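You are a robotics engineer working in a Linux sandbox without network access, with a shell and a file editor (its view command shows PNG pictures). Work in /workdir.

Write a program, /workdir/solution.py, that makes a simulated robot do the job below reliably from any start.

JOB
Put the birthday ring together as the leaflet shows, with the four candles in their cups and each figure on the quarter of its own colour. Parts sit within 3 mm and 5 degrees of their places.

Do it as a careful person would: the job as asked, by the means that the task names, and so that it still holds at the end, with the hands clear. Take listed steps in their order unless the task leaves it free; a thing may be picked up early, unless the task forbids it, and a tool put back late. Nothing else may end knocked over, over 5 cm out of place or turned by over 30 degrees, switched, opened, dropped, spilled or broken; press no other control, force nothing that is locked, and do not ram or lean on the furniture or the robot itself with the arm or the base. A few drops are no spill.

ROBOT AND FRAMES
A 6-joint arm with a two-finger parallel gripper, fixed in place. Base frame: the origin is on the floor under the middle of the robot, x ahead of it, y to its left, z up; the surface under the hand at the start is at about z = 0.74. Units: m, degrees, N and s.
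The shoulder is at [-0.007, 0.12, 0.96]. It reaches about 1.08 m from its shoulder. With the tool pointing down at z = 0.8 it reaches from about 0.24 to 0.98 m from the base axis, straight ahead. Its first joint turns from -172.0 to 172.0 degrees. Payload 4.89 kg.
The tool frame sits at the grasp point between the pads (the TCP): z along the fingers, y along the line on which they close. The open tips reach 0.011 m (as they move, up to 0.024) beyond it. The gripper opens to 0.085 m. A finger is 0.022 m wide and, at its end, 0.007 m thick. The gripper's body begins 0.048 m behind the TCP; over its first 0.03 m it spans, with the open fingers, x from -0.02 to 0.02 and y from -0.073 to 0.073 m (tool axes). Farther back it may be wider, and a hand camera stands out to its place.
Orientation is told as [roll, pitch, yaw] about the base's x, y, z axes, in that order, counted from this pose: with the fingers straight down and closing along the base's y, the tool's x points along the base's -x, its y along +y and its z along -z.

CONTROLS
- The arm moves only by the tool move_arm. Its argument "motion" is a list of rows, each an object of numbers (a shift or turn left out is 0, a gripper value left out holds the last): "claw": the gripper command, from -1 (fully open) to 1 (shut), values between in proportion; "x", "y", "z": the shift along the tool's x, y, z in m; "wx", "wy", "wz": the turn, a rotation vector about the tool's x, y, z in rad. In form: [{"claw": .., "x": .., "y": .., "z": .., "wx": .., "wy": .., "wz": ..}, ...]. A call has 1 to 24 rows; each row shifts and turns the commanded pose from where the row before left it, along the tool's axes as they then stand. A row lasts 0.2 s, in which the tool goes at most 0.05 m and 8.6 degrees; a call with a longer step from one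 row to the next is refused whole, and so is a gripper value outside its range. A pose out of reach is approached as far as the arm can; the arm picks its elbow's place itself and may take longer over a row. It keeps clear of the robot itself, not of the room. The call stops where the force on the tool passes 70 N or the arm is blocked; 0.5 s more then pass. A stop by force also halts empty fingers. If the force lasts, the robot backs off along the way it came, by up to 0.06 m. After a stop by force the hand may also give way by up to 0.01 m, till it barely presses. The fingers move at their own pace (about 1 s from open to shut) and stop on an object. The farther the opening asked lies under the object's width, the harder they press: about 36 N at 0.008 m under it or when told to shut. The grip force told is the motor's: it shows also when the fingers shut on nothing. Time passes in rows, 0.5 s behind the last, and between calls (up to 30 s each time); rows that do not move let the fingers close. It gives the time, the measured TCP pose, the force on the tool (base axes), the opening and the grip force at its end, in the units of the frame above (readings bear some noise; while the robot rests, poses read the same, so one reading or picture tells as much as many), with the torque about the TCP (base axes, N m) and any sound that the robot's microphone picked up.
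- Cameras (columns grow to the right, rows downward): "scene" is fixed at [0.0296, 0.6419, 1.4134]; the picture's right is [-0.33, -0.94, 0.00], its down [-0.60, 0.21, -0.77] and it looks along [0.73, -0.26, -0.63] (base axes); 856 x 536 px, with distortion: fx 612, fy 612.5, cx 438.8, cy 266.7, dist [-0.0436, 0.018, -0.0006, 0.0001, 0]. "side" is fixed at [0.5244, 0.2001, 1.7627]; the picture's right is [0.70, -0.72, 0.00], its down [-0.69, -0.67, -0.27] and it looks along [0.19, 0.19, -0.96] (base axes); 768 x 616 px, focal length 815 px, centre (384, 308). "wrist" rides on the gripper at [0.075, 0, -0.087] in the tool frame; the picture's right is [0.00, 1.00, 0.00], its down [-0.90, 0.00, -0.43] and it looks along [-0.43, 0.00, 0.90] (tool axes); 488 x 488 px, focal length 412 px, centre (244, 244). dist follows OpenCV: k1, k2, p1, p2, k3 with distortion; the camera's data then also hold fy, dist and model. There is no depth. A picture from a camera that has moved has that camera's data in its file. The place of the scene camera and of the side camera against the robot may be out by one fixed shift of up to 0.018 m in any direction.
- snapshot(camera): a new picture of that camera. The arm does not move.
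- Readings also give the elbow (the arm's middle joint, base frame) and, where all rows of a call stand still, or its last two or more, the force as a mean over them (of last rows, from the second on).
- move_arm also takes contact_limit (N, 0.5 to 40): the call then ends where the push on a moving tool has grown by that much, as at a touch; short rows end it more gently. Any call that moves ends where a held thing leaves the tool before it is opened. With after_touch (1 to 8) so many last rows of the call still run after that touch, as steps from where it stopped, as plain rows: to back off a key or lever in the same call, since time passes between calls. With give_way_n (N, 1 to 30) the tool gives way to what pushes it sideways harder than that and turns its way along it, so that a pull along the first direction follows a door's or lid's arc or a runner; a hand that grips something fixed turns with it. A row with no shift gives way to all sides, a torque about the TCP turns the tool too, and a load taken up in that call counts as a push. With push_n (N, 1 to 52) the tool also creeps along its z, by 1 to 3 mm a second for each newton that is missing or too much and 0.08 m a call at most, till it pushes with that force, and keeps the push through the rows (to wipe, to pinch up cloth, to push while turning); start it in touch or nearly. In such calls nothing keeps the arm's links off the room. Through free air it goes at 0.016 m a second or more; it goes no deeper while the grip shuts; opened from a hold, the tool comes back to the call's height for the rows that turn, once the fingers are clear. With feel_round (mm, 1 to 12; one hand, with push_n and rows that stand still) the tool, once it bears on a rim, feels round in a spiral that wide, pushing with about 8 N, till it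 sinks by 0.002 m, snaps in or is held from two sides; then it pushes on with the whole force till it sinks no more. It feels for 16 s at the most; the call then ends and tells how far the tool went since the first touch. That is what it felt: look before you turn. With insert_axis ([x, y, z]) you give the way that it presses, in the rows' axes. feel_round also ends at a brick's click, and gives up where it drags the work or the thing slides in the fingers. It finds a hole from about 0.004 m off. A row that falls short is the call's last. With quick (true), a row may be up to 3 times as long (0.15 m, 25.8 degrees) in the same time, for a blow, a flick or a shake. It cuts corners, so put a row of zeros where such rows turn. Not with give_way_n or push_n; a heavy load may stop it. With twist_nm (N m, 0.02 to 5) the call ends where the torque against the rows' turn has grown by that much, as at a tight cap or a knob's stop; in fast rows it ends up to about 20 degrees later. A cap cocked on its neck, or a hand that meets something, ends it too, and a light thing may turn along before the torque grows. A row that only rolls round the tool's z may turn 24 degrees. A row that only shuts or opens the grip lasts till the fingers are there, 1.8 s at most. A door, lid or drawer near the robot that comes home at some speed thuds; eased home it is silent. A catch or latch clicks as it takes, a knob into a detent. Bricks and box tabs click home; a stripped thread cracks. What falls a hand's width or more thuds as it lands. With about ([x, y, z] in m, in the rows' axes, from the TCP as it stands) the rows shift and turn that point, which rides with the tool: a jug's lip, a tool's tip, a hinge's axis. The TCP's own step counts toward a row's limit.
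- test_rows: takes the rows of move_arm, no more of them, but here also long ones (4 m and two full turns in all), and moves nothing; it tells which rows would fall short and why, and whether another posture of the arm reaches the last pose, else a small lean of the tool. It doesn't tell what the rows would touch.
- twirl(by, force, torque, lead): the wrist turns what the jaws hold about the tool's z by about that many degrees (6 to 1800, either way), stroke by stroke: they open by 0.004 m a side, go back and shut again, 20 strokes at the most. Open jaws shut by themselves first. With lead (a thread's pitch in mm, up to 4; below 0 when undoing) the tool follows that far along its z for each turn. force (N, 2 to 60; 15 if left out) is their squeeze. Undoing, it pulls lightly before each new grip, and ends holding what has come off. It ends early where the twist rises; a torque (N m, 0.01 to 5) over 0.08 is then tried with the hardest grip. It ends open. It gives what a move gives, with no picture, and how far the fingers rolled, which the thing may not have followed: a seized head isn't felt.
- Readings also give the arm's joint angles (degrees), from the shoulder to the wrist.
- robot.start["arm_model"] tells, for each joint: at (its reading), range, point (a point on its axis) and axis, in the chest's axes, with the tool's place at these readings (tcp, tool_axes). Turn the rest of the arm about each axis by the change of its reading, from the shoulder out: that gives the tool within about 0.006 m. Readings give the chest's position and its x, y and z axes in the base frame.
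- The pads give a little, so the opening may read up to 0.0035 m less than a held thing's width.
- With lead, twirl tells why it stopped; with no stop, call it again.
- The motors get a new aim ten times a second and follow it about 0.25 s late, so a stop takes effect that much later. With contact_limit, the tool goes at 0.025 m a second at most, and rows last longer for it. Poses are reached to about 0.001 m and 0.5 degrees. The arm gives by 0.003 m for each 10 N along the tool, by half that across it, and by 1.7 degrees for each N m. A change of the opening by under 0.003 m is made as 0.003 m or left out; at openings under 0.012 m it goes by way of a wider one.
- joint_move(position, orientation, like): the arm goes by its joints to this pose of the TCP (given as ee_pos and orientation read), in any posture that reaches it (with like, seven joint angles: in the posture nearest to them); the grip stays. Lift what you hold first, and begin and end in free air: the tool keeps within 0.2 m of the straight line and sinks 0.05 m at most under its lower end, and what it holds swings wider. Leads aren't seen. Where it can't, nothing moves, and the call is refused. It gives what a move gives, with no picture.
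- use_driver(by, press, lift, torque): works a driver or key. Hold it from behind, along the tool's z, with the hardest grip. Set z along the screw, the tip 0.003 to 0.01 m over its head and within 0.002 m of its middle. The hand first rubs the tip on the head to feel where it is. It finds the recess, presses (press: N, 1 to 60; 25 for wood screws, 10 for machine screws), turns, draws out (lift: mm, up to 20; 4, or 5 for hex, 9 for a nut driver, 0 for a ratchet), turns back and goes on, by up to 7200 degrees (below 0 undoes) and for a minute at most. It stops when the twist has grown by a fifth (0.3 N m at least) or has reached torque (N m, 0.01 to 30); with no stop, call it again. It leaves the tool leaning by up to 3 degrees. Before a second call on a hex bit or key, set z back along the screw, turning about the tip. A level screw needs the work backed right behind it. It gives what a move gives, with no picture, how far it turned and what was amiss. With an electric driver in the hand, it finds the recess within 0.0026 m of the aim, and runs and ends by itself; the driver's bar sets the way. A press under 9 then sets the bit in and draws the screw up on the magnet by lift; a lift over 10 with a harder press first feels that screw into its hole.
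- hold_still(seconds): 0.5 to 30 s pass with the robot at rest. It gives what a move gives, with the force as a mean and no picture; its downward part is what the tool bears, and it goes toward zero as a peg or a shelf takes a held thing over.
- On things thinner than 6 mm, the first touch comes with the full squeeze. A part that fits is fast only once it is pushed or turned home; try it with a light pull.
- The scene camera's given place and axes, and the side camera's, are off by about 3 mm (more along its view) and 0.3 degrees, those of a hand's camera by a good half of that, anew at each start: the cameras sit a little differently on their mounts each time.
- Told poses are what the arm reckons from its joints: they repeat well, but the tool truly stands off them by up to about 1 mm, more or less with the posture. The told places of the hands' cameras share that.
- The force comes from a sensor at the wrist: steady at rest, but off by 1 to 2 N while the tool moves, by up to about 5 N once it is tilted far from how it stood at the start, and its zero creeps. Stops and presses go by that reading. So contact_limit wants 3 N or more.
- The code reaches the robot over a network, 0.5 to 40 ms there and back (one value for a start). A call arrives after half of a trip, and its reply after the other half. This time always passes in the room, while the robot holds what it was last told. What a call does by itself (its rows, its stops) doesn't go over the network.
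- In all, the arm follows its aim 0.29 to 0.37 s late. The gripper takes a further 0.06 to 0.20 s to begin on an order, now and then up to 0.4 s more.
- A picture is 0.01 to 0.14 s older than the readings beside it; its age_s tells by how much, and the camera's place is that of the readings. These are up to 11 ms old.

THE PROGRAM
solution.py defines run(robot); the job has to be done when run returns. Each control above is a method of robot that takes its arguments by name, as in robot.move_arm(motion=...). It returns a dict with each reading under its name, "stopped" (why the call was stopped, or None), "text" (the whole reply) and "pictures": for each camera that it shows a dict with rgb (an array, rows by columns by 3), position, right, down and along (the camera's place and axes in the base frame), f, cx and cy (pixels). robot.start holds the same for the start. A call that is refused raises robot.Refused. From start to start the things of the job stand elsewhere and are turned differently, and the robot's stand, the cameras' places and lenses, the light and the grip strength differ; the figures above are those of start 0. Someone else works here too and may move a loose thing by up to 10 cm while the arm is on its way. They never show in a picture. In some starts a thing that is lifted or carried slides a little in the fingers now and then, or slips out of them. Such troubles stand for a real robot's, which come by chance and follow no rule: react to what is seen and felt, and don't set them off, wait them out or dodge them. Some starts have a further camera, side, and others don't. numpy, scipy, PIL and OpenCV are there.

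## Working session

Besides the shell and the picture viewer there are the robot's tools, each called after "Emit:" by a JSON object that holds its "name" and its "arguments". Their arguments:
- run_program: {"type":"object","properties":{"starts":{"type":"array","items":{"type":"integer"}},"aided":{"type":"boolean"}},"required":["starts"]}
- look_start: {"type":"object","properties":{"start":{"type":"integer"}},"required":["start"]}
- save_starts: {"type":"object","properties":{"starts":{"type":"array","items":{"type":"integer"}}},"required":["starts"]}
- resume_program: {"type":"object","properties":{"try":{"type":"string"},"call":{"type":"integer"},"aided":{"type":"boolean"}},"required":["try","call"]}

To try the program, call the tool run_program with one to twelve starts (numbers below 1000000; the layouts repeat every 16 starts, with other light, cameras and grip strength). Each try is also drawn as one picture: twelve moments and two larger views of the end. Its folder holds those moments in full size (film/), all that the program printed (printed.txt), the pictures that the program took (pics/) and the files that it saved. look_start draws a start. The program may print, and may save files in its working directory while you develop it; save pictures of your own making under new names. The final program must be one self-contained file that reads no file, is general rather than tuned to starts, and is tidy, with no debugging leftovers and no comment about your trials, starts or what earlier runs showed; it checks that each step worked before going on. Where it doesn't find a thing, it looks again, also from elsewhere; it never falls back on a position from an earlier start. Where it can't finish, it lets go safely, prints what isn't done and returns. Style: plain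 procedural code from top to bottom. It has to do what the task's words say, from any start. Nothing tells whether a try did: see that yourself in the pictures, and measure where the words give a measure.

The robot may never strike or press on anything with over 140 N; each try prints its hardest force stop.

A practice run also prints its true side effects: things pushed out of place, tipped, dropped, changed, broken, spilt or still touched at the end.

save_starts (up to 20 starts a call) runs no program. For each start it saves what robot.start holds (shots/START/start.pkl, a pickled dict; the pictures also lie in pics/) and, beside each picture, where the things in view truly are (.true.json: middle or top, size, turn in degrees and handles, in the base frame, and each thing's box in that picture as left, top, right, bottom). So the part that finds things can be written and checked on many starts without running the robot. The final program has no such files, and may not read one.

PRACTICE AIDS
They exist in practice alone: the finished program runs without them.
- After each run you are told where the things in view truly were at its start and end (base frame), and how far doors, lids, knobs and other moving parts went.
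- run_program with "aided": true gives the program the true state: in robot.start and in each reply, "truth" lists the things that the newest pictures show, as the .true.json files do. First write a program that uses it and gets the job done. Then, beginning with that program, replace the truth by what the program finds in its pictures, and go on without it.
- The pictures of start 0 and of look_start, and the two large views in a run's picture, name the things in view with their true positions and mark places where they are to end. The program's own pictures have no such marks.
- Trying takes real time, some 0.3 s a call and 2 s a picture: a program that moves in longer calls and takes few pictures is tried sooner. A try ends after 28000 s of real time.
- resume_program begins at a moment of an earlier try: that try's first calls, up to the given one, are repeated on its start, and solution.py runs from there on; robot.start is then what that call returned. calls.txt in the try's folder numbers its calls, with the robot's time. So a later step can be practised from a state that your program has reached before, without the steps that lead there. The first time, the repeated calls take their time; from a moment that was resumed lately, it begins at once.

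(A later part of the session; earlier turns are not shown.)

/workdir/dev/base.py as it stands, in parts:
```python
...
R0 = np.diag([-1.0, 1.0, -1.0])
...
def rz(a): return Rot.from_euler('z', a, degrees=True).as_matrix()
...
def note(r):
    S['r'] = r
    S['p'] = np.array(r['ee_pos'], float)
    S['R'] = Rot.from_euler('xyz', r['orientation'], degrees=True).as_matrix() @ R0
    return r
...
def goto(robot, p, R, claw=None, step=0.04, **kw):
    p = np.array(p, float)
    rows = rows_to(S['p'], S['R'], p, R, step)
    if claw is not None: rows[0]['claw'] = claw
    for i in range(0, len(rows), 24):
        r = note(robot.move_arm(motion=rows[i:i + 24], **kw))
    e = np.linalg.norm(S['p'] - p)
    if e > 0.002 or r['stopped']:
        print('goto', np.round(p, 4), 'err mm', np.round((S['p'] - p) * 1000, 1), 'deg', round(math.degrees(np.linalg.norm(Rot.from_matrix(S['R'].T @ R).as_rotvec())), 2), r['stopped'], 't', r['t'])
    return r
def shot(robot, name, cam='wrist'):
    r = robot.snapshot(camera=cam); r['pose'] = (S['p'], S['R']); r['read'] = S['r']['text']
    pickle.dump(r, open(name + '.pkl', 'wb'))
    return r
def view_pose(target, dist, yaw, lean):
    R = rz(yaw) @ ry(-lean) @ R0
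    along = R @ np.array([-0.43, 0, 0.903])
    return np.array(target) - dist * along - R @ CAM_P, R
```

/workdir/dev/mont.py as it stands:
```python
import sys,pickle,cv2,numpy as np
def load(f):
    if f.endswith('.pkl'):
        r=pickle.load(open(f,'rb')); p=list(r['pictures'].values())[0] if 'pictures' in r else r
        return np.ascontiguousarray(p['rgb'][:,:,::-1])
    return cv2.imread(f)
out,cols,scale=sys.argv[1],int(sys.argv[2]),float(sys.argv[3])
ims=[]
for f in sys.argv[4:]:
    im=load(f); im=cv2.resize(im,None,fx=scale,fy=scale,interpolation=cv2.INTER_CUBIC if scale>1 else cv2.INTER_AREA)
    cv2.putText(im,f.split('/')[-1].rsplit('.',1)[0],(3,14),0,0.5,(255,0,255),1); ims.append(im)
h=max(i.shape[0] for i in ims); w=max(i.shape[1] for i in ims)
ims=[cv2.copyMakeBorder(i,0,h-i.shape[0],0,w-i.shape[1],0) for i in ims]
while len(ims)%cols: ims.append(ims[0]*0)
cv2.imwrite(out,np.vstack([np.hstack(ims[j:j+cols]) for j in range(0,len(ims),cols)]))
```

View /workdir/v/a.png

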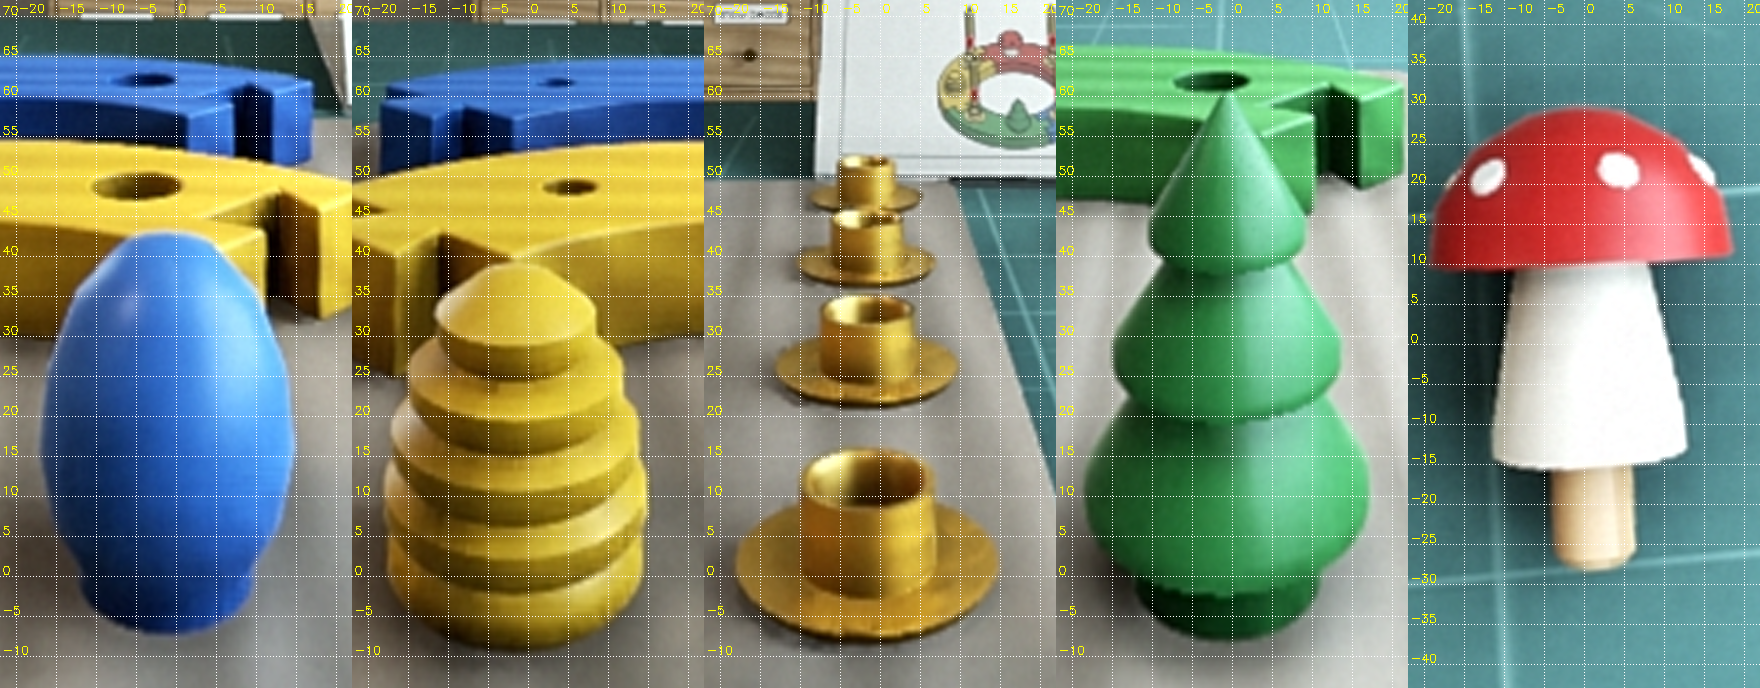

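View /workdir/v/b.png

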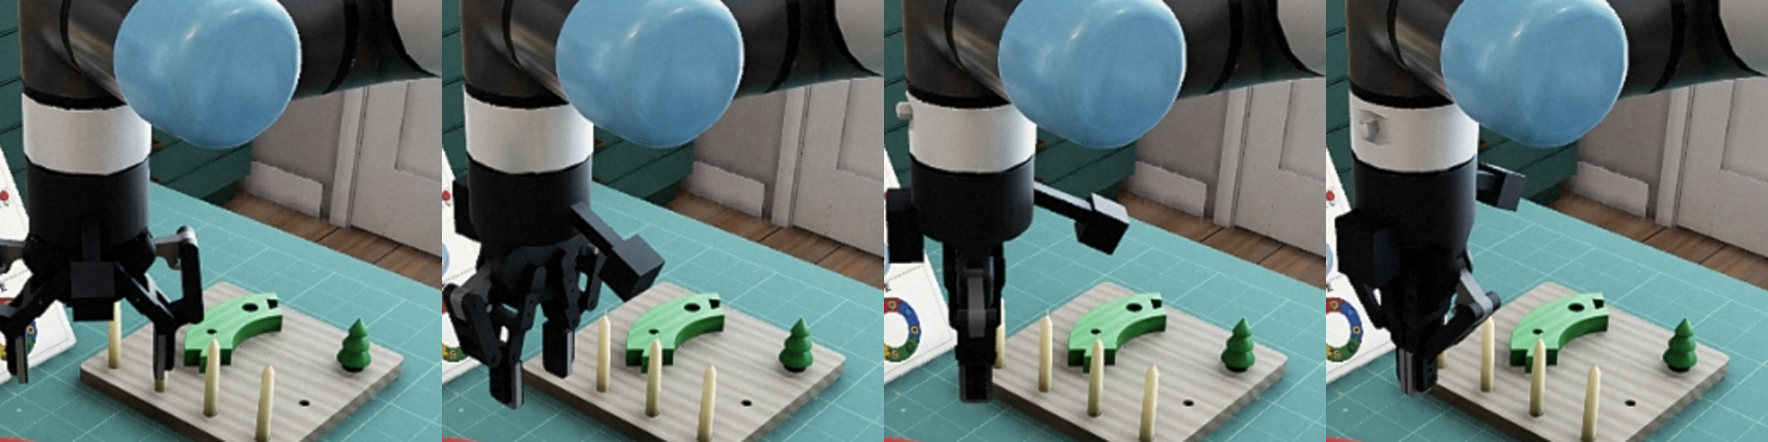

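```bash
cd /workdir && cat > dev/ex2.py <<'EOF'
def run(robot):
    note(robot.start)
    T = robot.start['truth']
    pickle.dump(T, open('truth.pkl', 'wb'))
    k = 0
    for r, bs in [(0.72, range(-9, 70, 13)), (0.47, range(69, -10, -26))]:
        for b in bs:
            goto(robot, [r * math.cos(math.radians(b)), r * math.sin(math.radians(b)), 1.0], rz(b) @ R0, step=0.048)
            shot(robot, 'sw%02d' % k); k += 1
    red = [t for t in T if t['name'] == 'ring quarter' and t['centre'][2] < 0.76][0]
    c = np.array(red['centre'])
    for k, (yaw, lean, d) in enumerate([(-110, 0, 0.24), (-40, 0, 0.22), (35, 18, 0.24), (110, 0, 0.22), (170, 0, 0.24)]):
        p, R = view_pose(c, d, yaw, lean)
        if k == 0: goto(robot, p + [-0.05, -0.05, 0.1], R)
        goto(robot, p, R)
        note(robot.hold_still(seconds=0.5))
        shot(robot, 'red%d' % k)
EOF
sed -i "s/if e > 0.002 or/if e > 0.004 or/" dev/base.py; cat dev/base.py dev/ex2.py > solution.py
```

```text
(no output)
```

Emit:
{"name": "run_program", "arguments": {"starts": [13,0,9,11,12,2], "aided": true}}

```text
start 13: the program ran to its end; ended at 45 s after 38 calls; force stops 0; side effects: none; picture: runs/007_start13/film.png
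truly, at the start (base frame, m): ring quarter middle [0.665, 0.473, 0.751], turned -60.0 degrees; candle cup middle [0.421, 0.483, 0.758], turned -47.0 degrees; birthday candle middle [0.693, 0.21, 0.794], turned -46.0 degrees; wooden toadstool middle [0.75, 0.156, 0.773], turned -46.0 degrees; ring quarter middle [0.397, 0.636, 0.77], turned -47.0 degrees; candle cup middle [0.468, 0.526, 0.758], turned -47.0 degrees; birthday candle middle [0.739, 0.254, 0.794], turned -46.0 degrees; wooden beehive middle [0.306, 0.613, 0.771], turned -47.0 degrees; ring quarter middle [0.879, 0.211, 0.77], turned -46.0 degrees; candle cup middle [0.515, 0.57, 0.758], turned -47.0 degrees; birthday candle middle [0.785, 0.299, 0.794], turned -46.0 degrees; wooden spruce middle [0.813, 0.092, 0.782], turned -46.0 degrees; ring quarter middle [0.464, 0.697, 0.77], turned -47.0 degrees; candle cup middle [0.562, 0.613, 0.758], turned -47.0 degrees; birthday candle middle [0.831, 0.343, 0.794], turned -46.0 degrees; wooden egg middle [0.364, 0.55, 0.772], turned -47.0 degrees
truly, at the end (base frame, m): ring quarter middle [0.665, 0.473, 0.751], turned -60.0 degrees; candle cup middle [0.421, 0.483, 0.758], turned -47.0 degrees; birthday candle middle [0.693, 0.21, 0.794], turned -46.0 degrees; wooden toadstool middle [0.75, 0.156, 0.773], turned -46.0 degrees; ring quarter middle [0.397, 0.636, 0.77], turned -47.0 degrees; candle cup middle [0.468, 0.526, 0.758], turned -47.0 degrees; birthday candle middle [0.739, 0.254, 0.794], turned -46.0 degrees; wooden beehive middle [0.306, 0.613, 0.771], turned -47.0 degrees; ring quarter middle [0.879, 0.211, 0.77], turned -46.0 degrees; candle cup middle [0.515, 0.57, 0.758], turned -47.0 degrees; birthday candle middle [0.785, 0.299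, 0.794], turned -46.0 degrees; wooden spruce middle [0.813, 0.092, 0.782], turned -46.0 degrees; ring quarter middle [0.464, 0.697, 0.77], turned -47.0 degrees; candle cup middle [0.562, 0.613, 0.758], turned -47.0 degrees; birthday candle middle [0.831, 0.343, 0.794], turned -46.0 degrees; wooden egg middle [0.364, 0.55, 0.772], turned -47.0 degrees

start 0: the program ran to its end; ended at 45 s after 38 calls; force stops 0; side effects: none; picture: runs/007_start0/film.png
truly, at the start (base frame, m): ring quarter middle [0.822, 0.441, 0.751], turned -49.0 degrees; candle cup middle [0.567, 0.478, 0.758], turned -45.0 degrees; birthday candle middle [0.801, 0.234, 0.794], turned -46.0 degrees; wooden toadstool middle [0.858, 0.181, 0.773], turned -46.0 degrees; ring quarter middle [0.538, 0.63, 0.77], turned -45.0 degrees; candle cup middle [0.612, 0.523, 0.758], turned -45.0 degrees; birthday candle middle [0.847, 0.279, 0.794], turned -46.0 degrees; wooden beehive middle [0.448, 0.603, 0.771], turned -45.0 degrees; ring quarter middle [0.987, 0.236, 0.77], turned -46.0 degrees; candle cup middle [0.658, 0.569, 0.758], turned -45.0 degrees; birthday candle middle [0.893, 0.323, 0.794], turned -46.0 degrees; wooden spruce middle [0.781, 0.127, 0.777], turned -31.0 degrees; ring quarter middle [0.601, 0.693, 0.77], turned -45.0 degrees; candle cup middle [0.703, 0.614, 0.758], turned -45.0 degrees; birthday candle middle [0.938, 0.368, 0.794], turned -46.0 degrees; wooden egg middle [0.508, 0.543, 0.772], turned -45.0 degrees
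truly, at the end (base frame, m): ring quarter middle [0.822, 0.441, 0.751], turned -49.0 degrees; candle cup middle [0.567, 0.478, 0.758], turned -45.0 degrees; birthday candle middle [0.801, 0.234, 0.794], turned -46.0 degrees; wooden toadstool middle [0.858, 0.181, 0.773], turned -46.0 degrees; ring quarter middle [0.538, 0.63, 0.77], turned -45.0 degrees; candle cup middle [0.612, 0.523, 0.758], turned -45.0 degrees; birthday candle middle [0.847, 0.279, 0.794], turned -46.0 degrees; wooden beehive middle [0.448, 0.603, 0.771], turned -45.0 degrees; ring quarter middle [0.987, 0.236, 0.77], turned -46.0 degrees; candle cup middle [0.658, 0.569, 0.758], turned -45.0 degrees; birthday candle middle [0.893, 0.323, 0.794], turned -46.0 degrees; wooden spruce middle [0.781, 0.127, 0.777], turned -31.0 degrees; ring quarter middle [0.601, 0.693, 0.77], turned -45.0 degrees; candle cup middle [0.703, 0.614, 0.758], turned -45.0 degrees; birthday candle middle [0.938, 0.368, 0.794], turned -46.0 degrees; wooden egg middle [0.508, 0.543, 0.772], turned -45.0 degrees

start 9: the program ran to its end; ended at 45 s after 38 calls; force stops 0; side effects: none; picture: runs/007_start9/film.png
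truly, at the start (base frame, m): ring quarter middle [0.772, 0.427, 0.751], turned -56.0 degrees; candle cup middle [0.532, 0.443, 0.758], turned -45.0 degrees; birthday candle middle [0.796, 0.178, 0.794], turned -45.0 degrees; wooden toadstool middle [0.854, 0.126, 0.773], turned -45.0 degrees; ring quarter middle [0.502, 0.594, 0.77], turned -45.0 degrees; candle cup middle [0.577, 0.488, 0.758], turned -45.0 degrees; birthday candle middle [0.841, 0.223, 0.794], turned -45.0 degrees; wooden beehive middle [0.412, 0.568, 0.771], turned -45.0 degrees; ring quarter middle [0.982, 0.183, 0.77], turned -45.0 degrees; candle cup middle [0.622, 0.533, 0.758], turned -45.0 degrees; birthday candle middle [0.887, 0.269, 0.794], turned -45.0 degrees; wooden spruce middle [0.918, 0.062, 0.782], turned -45.0 degrees; ring quarter middle [0.566, 0.658, 0.77], turned -45.0 degrees; candle cup middle [0.708, 0.619, 0.753], turned -39.0 degrees; birthday candle middle [0.932, 0.314, 0.794], turned -45.0 degrees; wooden egg middle [0.472, 0.508, 0.772], turned -45.0 degrees
truly, at the end (base frame, m): ring quarter middle [0.772, 0.427, 0.751], turned -56.0 degrees; candle cup middle [0.532, 0.443, 0.758], turned -45.0 degrees; birthday candle middle [0.796, 0.178, 0.794], turned -45.0 degrees; wooden toadstool middle [0.854, 0.126, 0.773], turned -45.0 degrees; ring quarter middle [0.502, 0.594, 0.77], turned -45.0 degrees; candle cup middle [0.577, 0.488, 0.758], turned -45.0 degrees; birthday candle middle [0.841, 0.223, 0.794], turned -45.0 degrees; wooden beehive middle [0.412, 0.568, 0.771], turned -45.0 degrees; ring quarter middle [0.982, 0.183, 0.77], turned -45.0 degrees; candle cup middle [0.622, 0.533, 0.758], turned -45.0 degrees; birthday candle middle [0.887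, 0.269, 0.794], turned -45.0 degrees; wooden spruce middle [0.918, 0.062, 0.782], turned -45.0 degrees; ring quarter middle [0.566, 0.658, 0.77], turned -45.0 degrees; candle cup middle [0.708, 0.619, 0.753], turned -39.0 degrees; birthday candle middle [0.932, 0.314, 0.794], turned -45.0 degrees; wooden egg middle [0.472, 0.508, 0.772], turned -45.0 degrees

start 11: the program ran to its end; ended at 42 s after 38 calls; force stops 0; side effects: none; picture: runs/007_start11/film.png
truly, at the start (base frame, m): ring quarter middle [0.693, 0.532, 0.751], turned -54.0 degrees; candle cup middle [0.457, 0.512, 0.758], turned -42.0 degrees; birthday candle middle [0.721, 0.247, 0.794], turned -48.0 degrees; wooden toadstool middle [0.777, 0.193, 0.773], turned -48.0 degrees; ring quarter middle [0.419, 0.662, 0.77], turned -42.0 degrees; candle cup middle [0.5, 0.56, 0.758], turned -42.0 degrees; birthday candle middle [0.768, 0.291, 0.794], turned -48.0 degrees; wooden beehive middle [0.331, 0.631, 0.771], turned -42.0 degrees; ring quarter middle [0.907, 0.244, 0.77], turned -48.0 degrees; candle cup middle [0.542, 0.608, 0.758], turned -42.0 degrees; birthday candle middle [0.816, 0.334, 0.794], turned -48.0 degrees; wooden spruce middle [0.837, 0.126, 0.782], turned -48.0 degrees; ring quarter middle [0.479, 0.729, 0.77], turned -42.0 degrees; candle cup middle [0.632, 0.662, 0.754], turned -142.0 degrees; birthday candle middle [0.863, 0.377, 0.794], turned -48.0 degrees; wooden egg middle [0.394, 0.574, 0.772], turned -42.0 degrees
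truly, at the end (base frame, m): ring quarter middle [0.693, 0.532, 0.751], turned -54.0 degrees; candle cup middle [0.457, 0.512, 0.758], turned -42.0 degrees; birthday candle middle [0.721, 0.247, 0.794], turned -48.0 degrees; wooden toadstool middle [0.777, 0.193, 0.773], turned -48.0 degrees; ring quarter middle [0.419, 0.662, 0.77], turned -42.0 degrees; candle cup middle [0.5, 0.56, 0.758], turned -42.0 degrees; birthday candle middle [0.768, 0.291, 0.794], turned -48.0 degrees; wooden beehive middle [0.331, 0.631, 0.771], turned -42.0 degrees; ring quarter middle [0.907, 0.244, 0.77], turned -48.0 degrees; candle cup middle [0.542, 0.608, 0.758], turned -42.0 degrees; birthday candle middle [0.816, 0.334, 0.794], turned -48.0 degrees; wooden spruce middle [0.837, 0.126, 0.782], turned -48.0 degrees; ring quarter middle [0.479, 0.729, 0.77], turned -42.0 degrees; candle cup middle [0.632, 0.662, 0.754], turned -142.0 degrees; birthday candle middle [0.863, 0.377, 0.794], turned -48.0 degrees; wooden egg middle [0.394, 0.574, 0.772], turned -42.0 degrees

start 12: the program ran to its end; ended at 46 s after 38 calls; force stops 0; side effects: none; picture: runs/007_start12/film.png
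truly, at the start (base frame, m): ring quarter middle [0.777, 0.42, 0.751], turned -30.0 degrees; candle cup middle [0.567, 0.407, 0.758], turned -45.0 degrees; birthday candle middle [0.832, 0.143, 0.794], turned -45.0 degrees; wooden toadstool middle [0.751, -0.018, 0.755], turned -17.0 degrees; ring quarter middle [0.538, 0.559, 0.77], turned -45.0 degrees; candle cup middle [0.612, 0.452, 0.758], turned -45.0 degrees; birthday candle middle [0.877, 0.188, 0.794], turned -45.0 degrees; wooden beehive middle [0.448, 0.532, 0.771], turned -45.0 degrees; ring quarter middle [1.017, 0.147, 0.77], turned -45.0 degrees; candle cup middle [0.658, 0.498, 0.758], turned -45.0 degrees; birthday candle middle [0.922, 0.233, 0.794], turned -45.0 degrees; wooden spruce middle [0.953, 0.027, 0.782], turned -45.0 degrees; ring quarter middle [0.601, 0.623, 0.77], turned -45.0 degrees; candle cup middle [0.703, 0.543, 0.758], turned -45.0 degrees; birthday candle middle [0.967, 0.279, 0.794], turned -45.0 degrees; wooden egg middle [0.508, 0.472, 0.772], turned -45.0 degrees
truly, at the end (base frame, m): ring quarter middle [0.777, 0.42, 0.751], turned -30.0 degrees; candle cup middle [0.567, 0.407, 0.758], turned -45.0 degrees; birthday candle middle [0.832, 0.143, 0.794], turned -45.0 degrees; wooden toadstool middle [0.751, -0.018, 0.755], turned -17.0 degrees; ring quarter middle [0.538, 0.559, 0.77], turned -45.0 degrees; candle cup middle [0.612, 0.452, 0.758], turned -45.0 degrees; birthday candle middle [0.877, 0.188, 0.794], turned -45.0 degrees; wooden beehive middle [0.448, 0.532, 0.771], turned -45.0 degrees; ring quarter middle [1.017, 0.147, 0.77], turned -45.0 degrees; candle cup middle [0.658, 0.498, 0.758], turned -45.0 degrees; birthday candle middle [0.922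, 0.233, 0.794], turned -45.0 degrees; wooden spruce middle [0.953, 0.027, 0.782], turned -45.0 degrees; ring quarter middle [0.601, 0.623, 0.77], turned -45.0 degrees; candle cup middle [0.703, 0.543, 0.758], turned -45.0 degrees; birthday candle middle [0.967, 0.279, 0.794], turned -45.0 degrees; wooden egg middle [0.508, 0.472, 0.772], turned -45.0 degrees

start 2: the program ran to its end; ended at 44 s after 38 calls; force stops 0; side effects: none; picture: runs/007_start2/film.png
truly, at the start (base frame, m): ring quarter middle [0.609, 0.462, 0.751], turned -67.0 degrees; candle cup middle [0.39, 0.443, 0.758], turned -45.0 degrees; birthday candle middle [0.639, 0.187, 0.794], turned -45.0 degrees; wooden toadstool middle [0.697, 0.134, 0.773], turned -45.0 degrees; ring quarter middle [0.361, 0.594, 0.77], turned -45.0 degrees; candle cup middle [0.436, 0.488, 0.758], turned -45.0 degrees; birthday candle middle [0.685, 0.232, 0.794], turned -45.0 degrees; wooden beehive middle [0.271, 0.568, 0.771], turned -45.0 degrees; ring quarter middle [0.825, 0.19, 0.77], turned -45.0 degrees; candle cup middle [0.481, 0.533, 0.758], turned -45.0 degrees; birthday candle middle [0.73, 0.277, 0.794], turned -45.0 degrees; wooden spruce middle [0.571, 0.132, 0.777], turned -89.0 degrees; ring quarter middle [0.425, 0.658, 0.77], turned -45.0 degrees; candle cup middle [0.526, 0.578, 0.758], turned -45.0 degrees; birthday candle middle [0.776, 0.321, 0.794], turned -45.0 degrees; wooden egg middle [0.331, 0.508, 0.772], turned -45.0 degrees
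truly, at the end (base frame, m): ring quarter middle [0.609, 0.462, 0.751], turned -67.0 degrees; candle cup middle [0.39, 0.443, 0.758], turned -45.0 degrees; birthday candle middle [0.639, 0.187, 0.794], turned -45.0 degrees; wooden toadstool middle [0.697, 0.134, 0.773], turned -45.0 degrees; ring quarter middle [0.361, 0.594, 0.77], turned -45.0 degrees; candle cup middle [0.436, 0.488, 0.758], turned -45.0 degrees; birthday candle middle [0.685, 0.232, 0.794], turned -45.0 degrees; wooden beehive middle [0.271, 0.568, 0.771], turned -45.0 degrees; ring quarter middle [0.825, 0.19, 0.77], turned -45.0 degrees; candle cup middle [0.481, 0.533, 0.758], turned -45.0 degrees; birthday candle middle [0.73, 0.277, 0.794], turned -45.0 degrees; wooden spruce middle [0.571, 0.132, 0.777], turned -89.0 degrees; ring quarter middle [0.425, 0.658, 0.77], turned -45.0 degrees; candle cup middle [0.526, 0.578, 0.758], turned -45.0 degrees; birthday candle middle [0.776, 0.321, 0.794], turned -45.0 degrees; wooden egg middle [0.331, 0.508, 0.772], turned -45.0 degrees
```

```bash
cd /workdir; ls runs; cd runs/*_start13 && python3 ../../dev/mont.py ../../v/a.png 6 0.6 sw*.pkl red2.pkl
```

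```text
002_start9
004_start4
005_start4
006_start4
007_start0
007_start11
007_start12
007_start13
007_start2
007_start9
```

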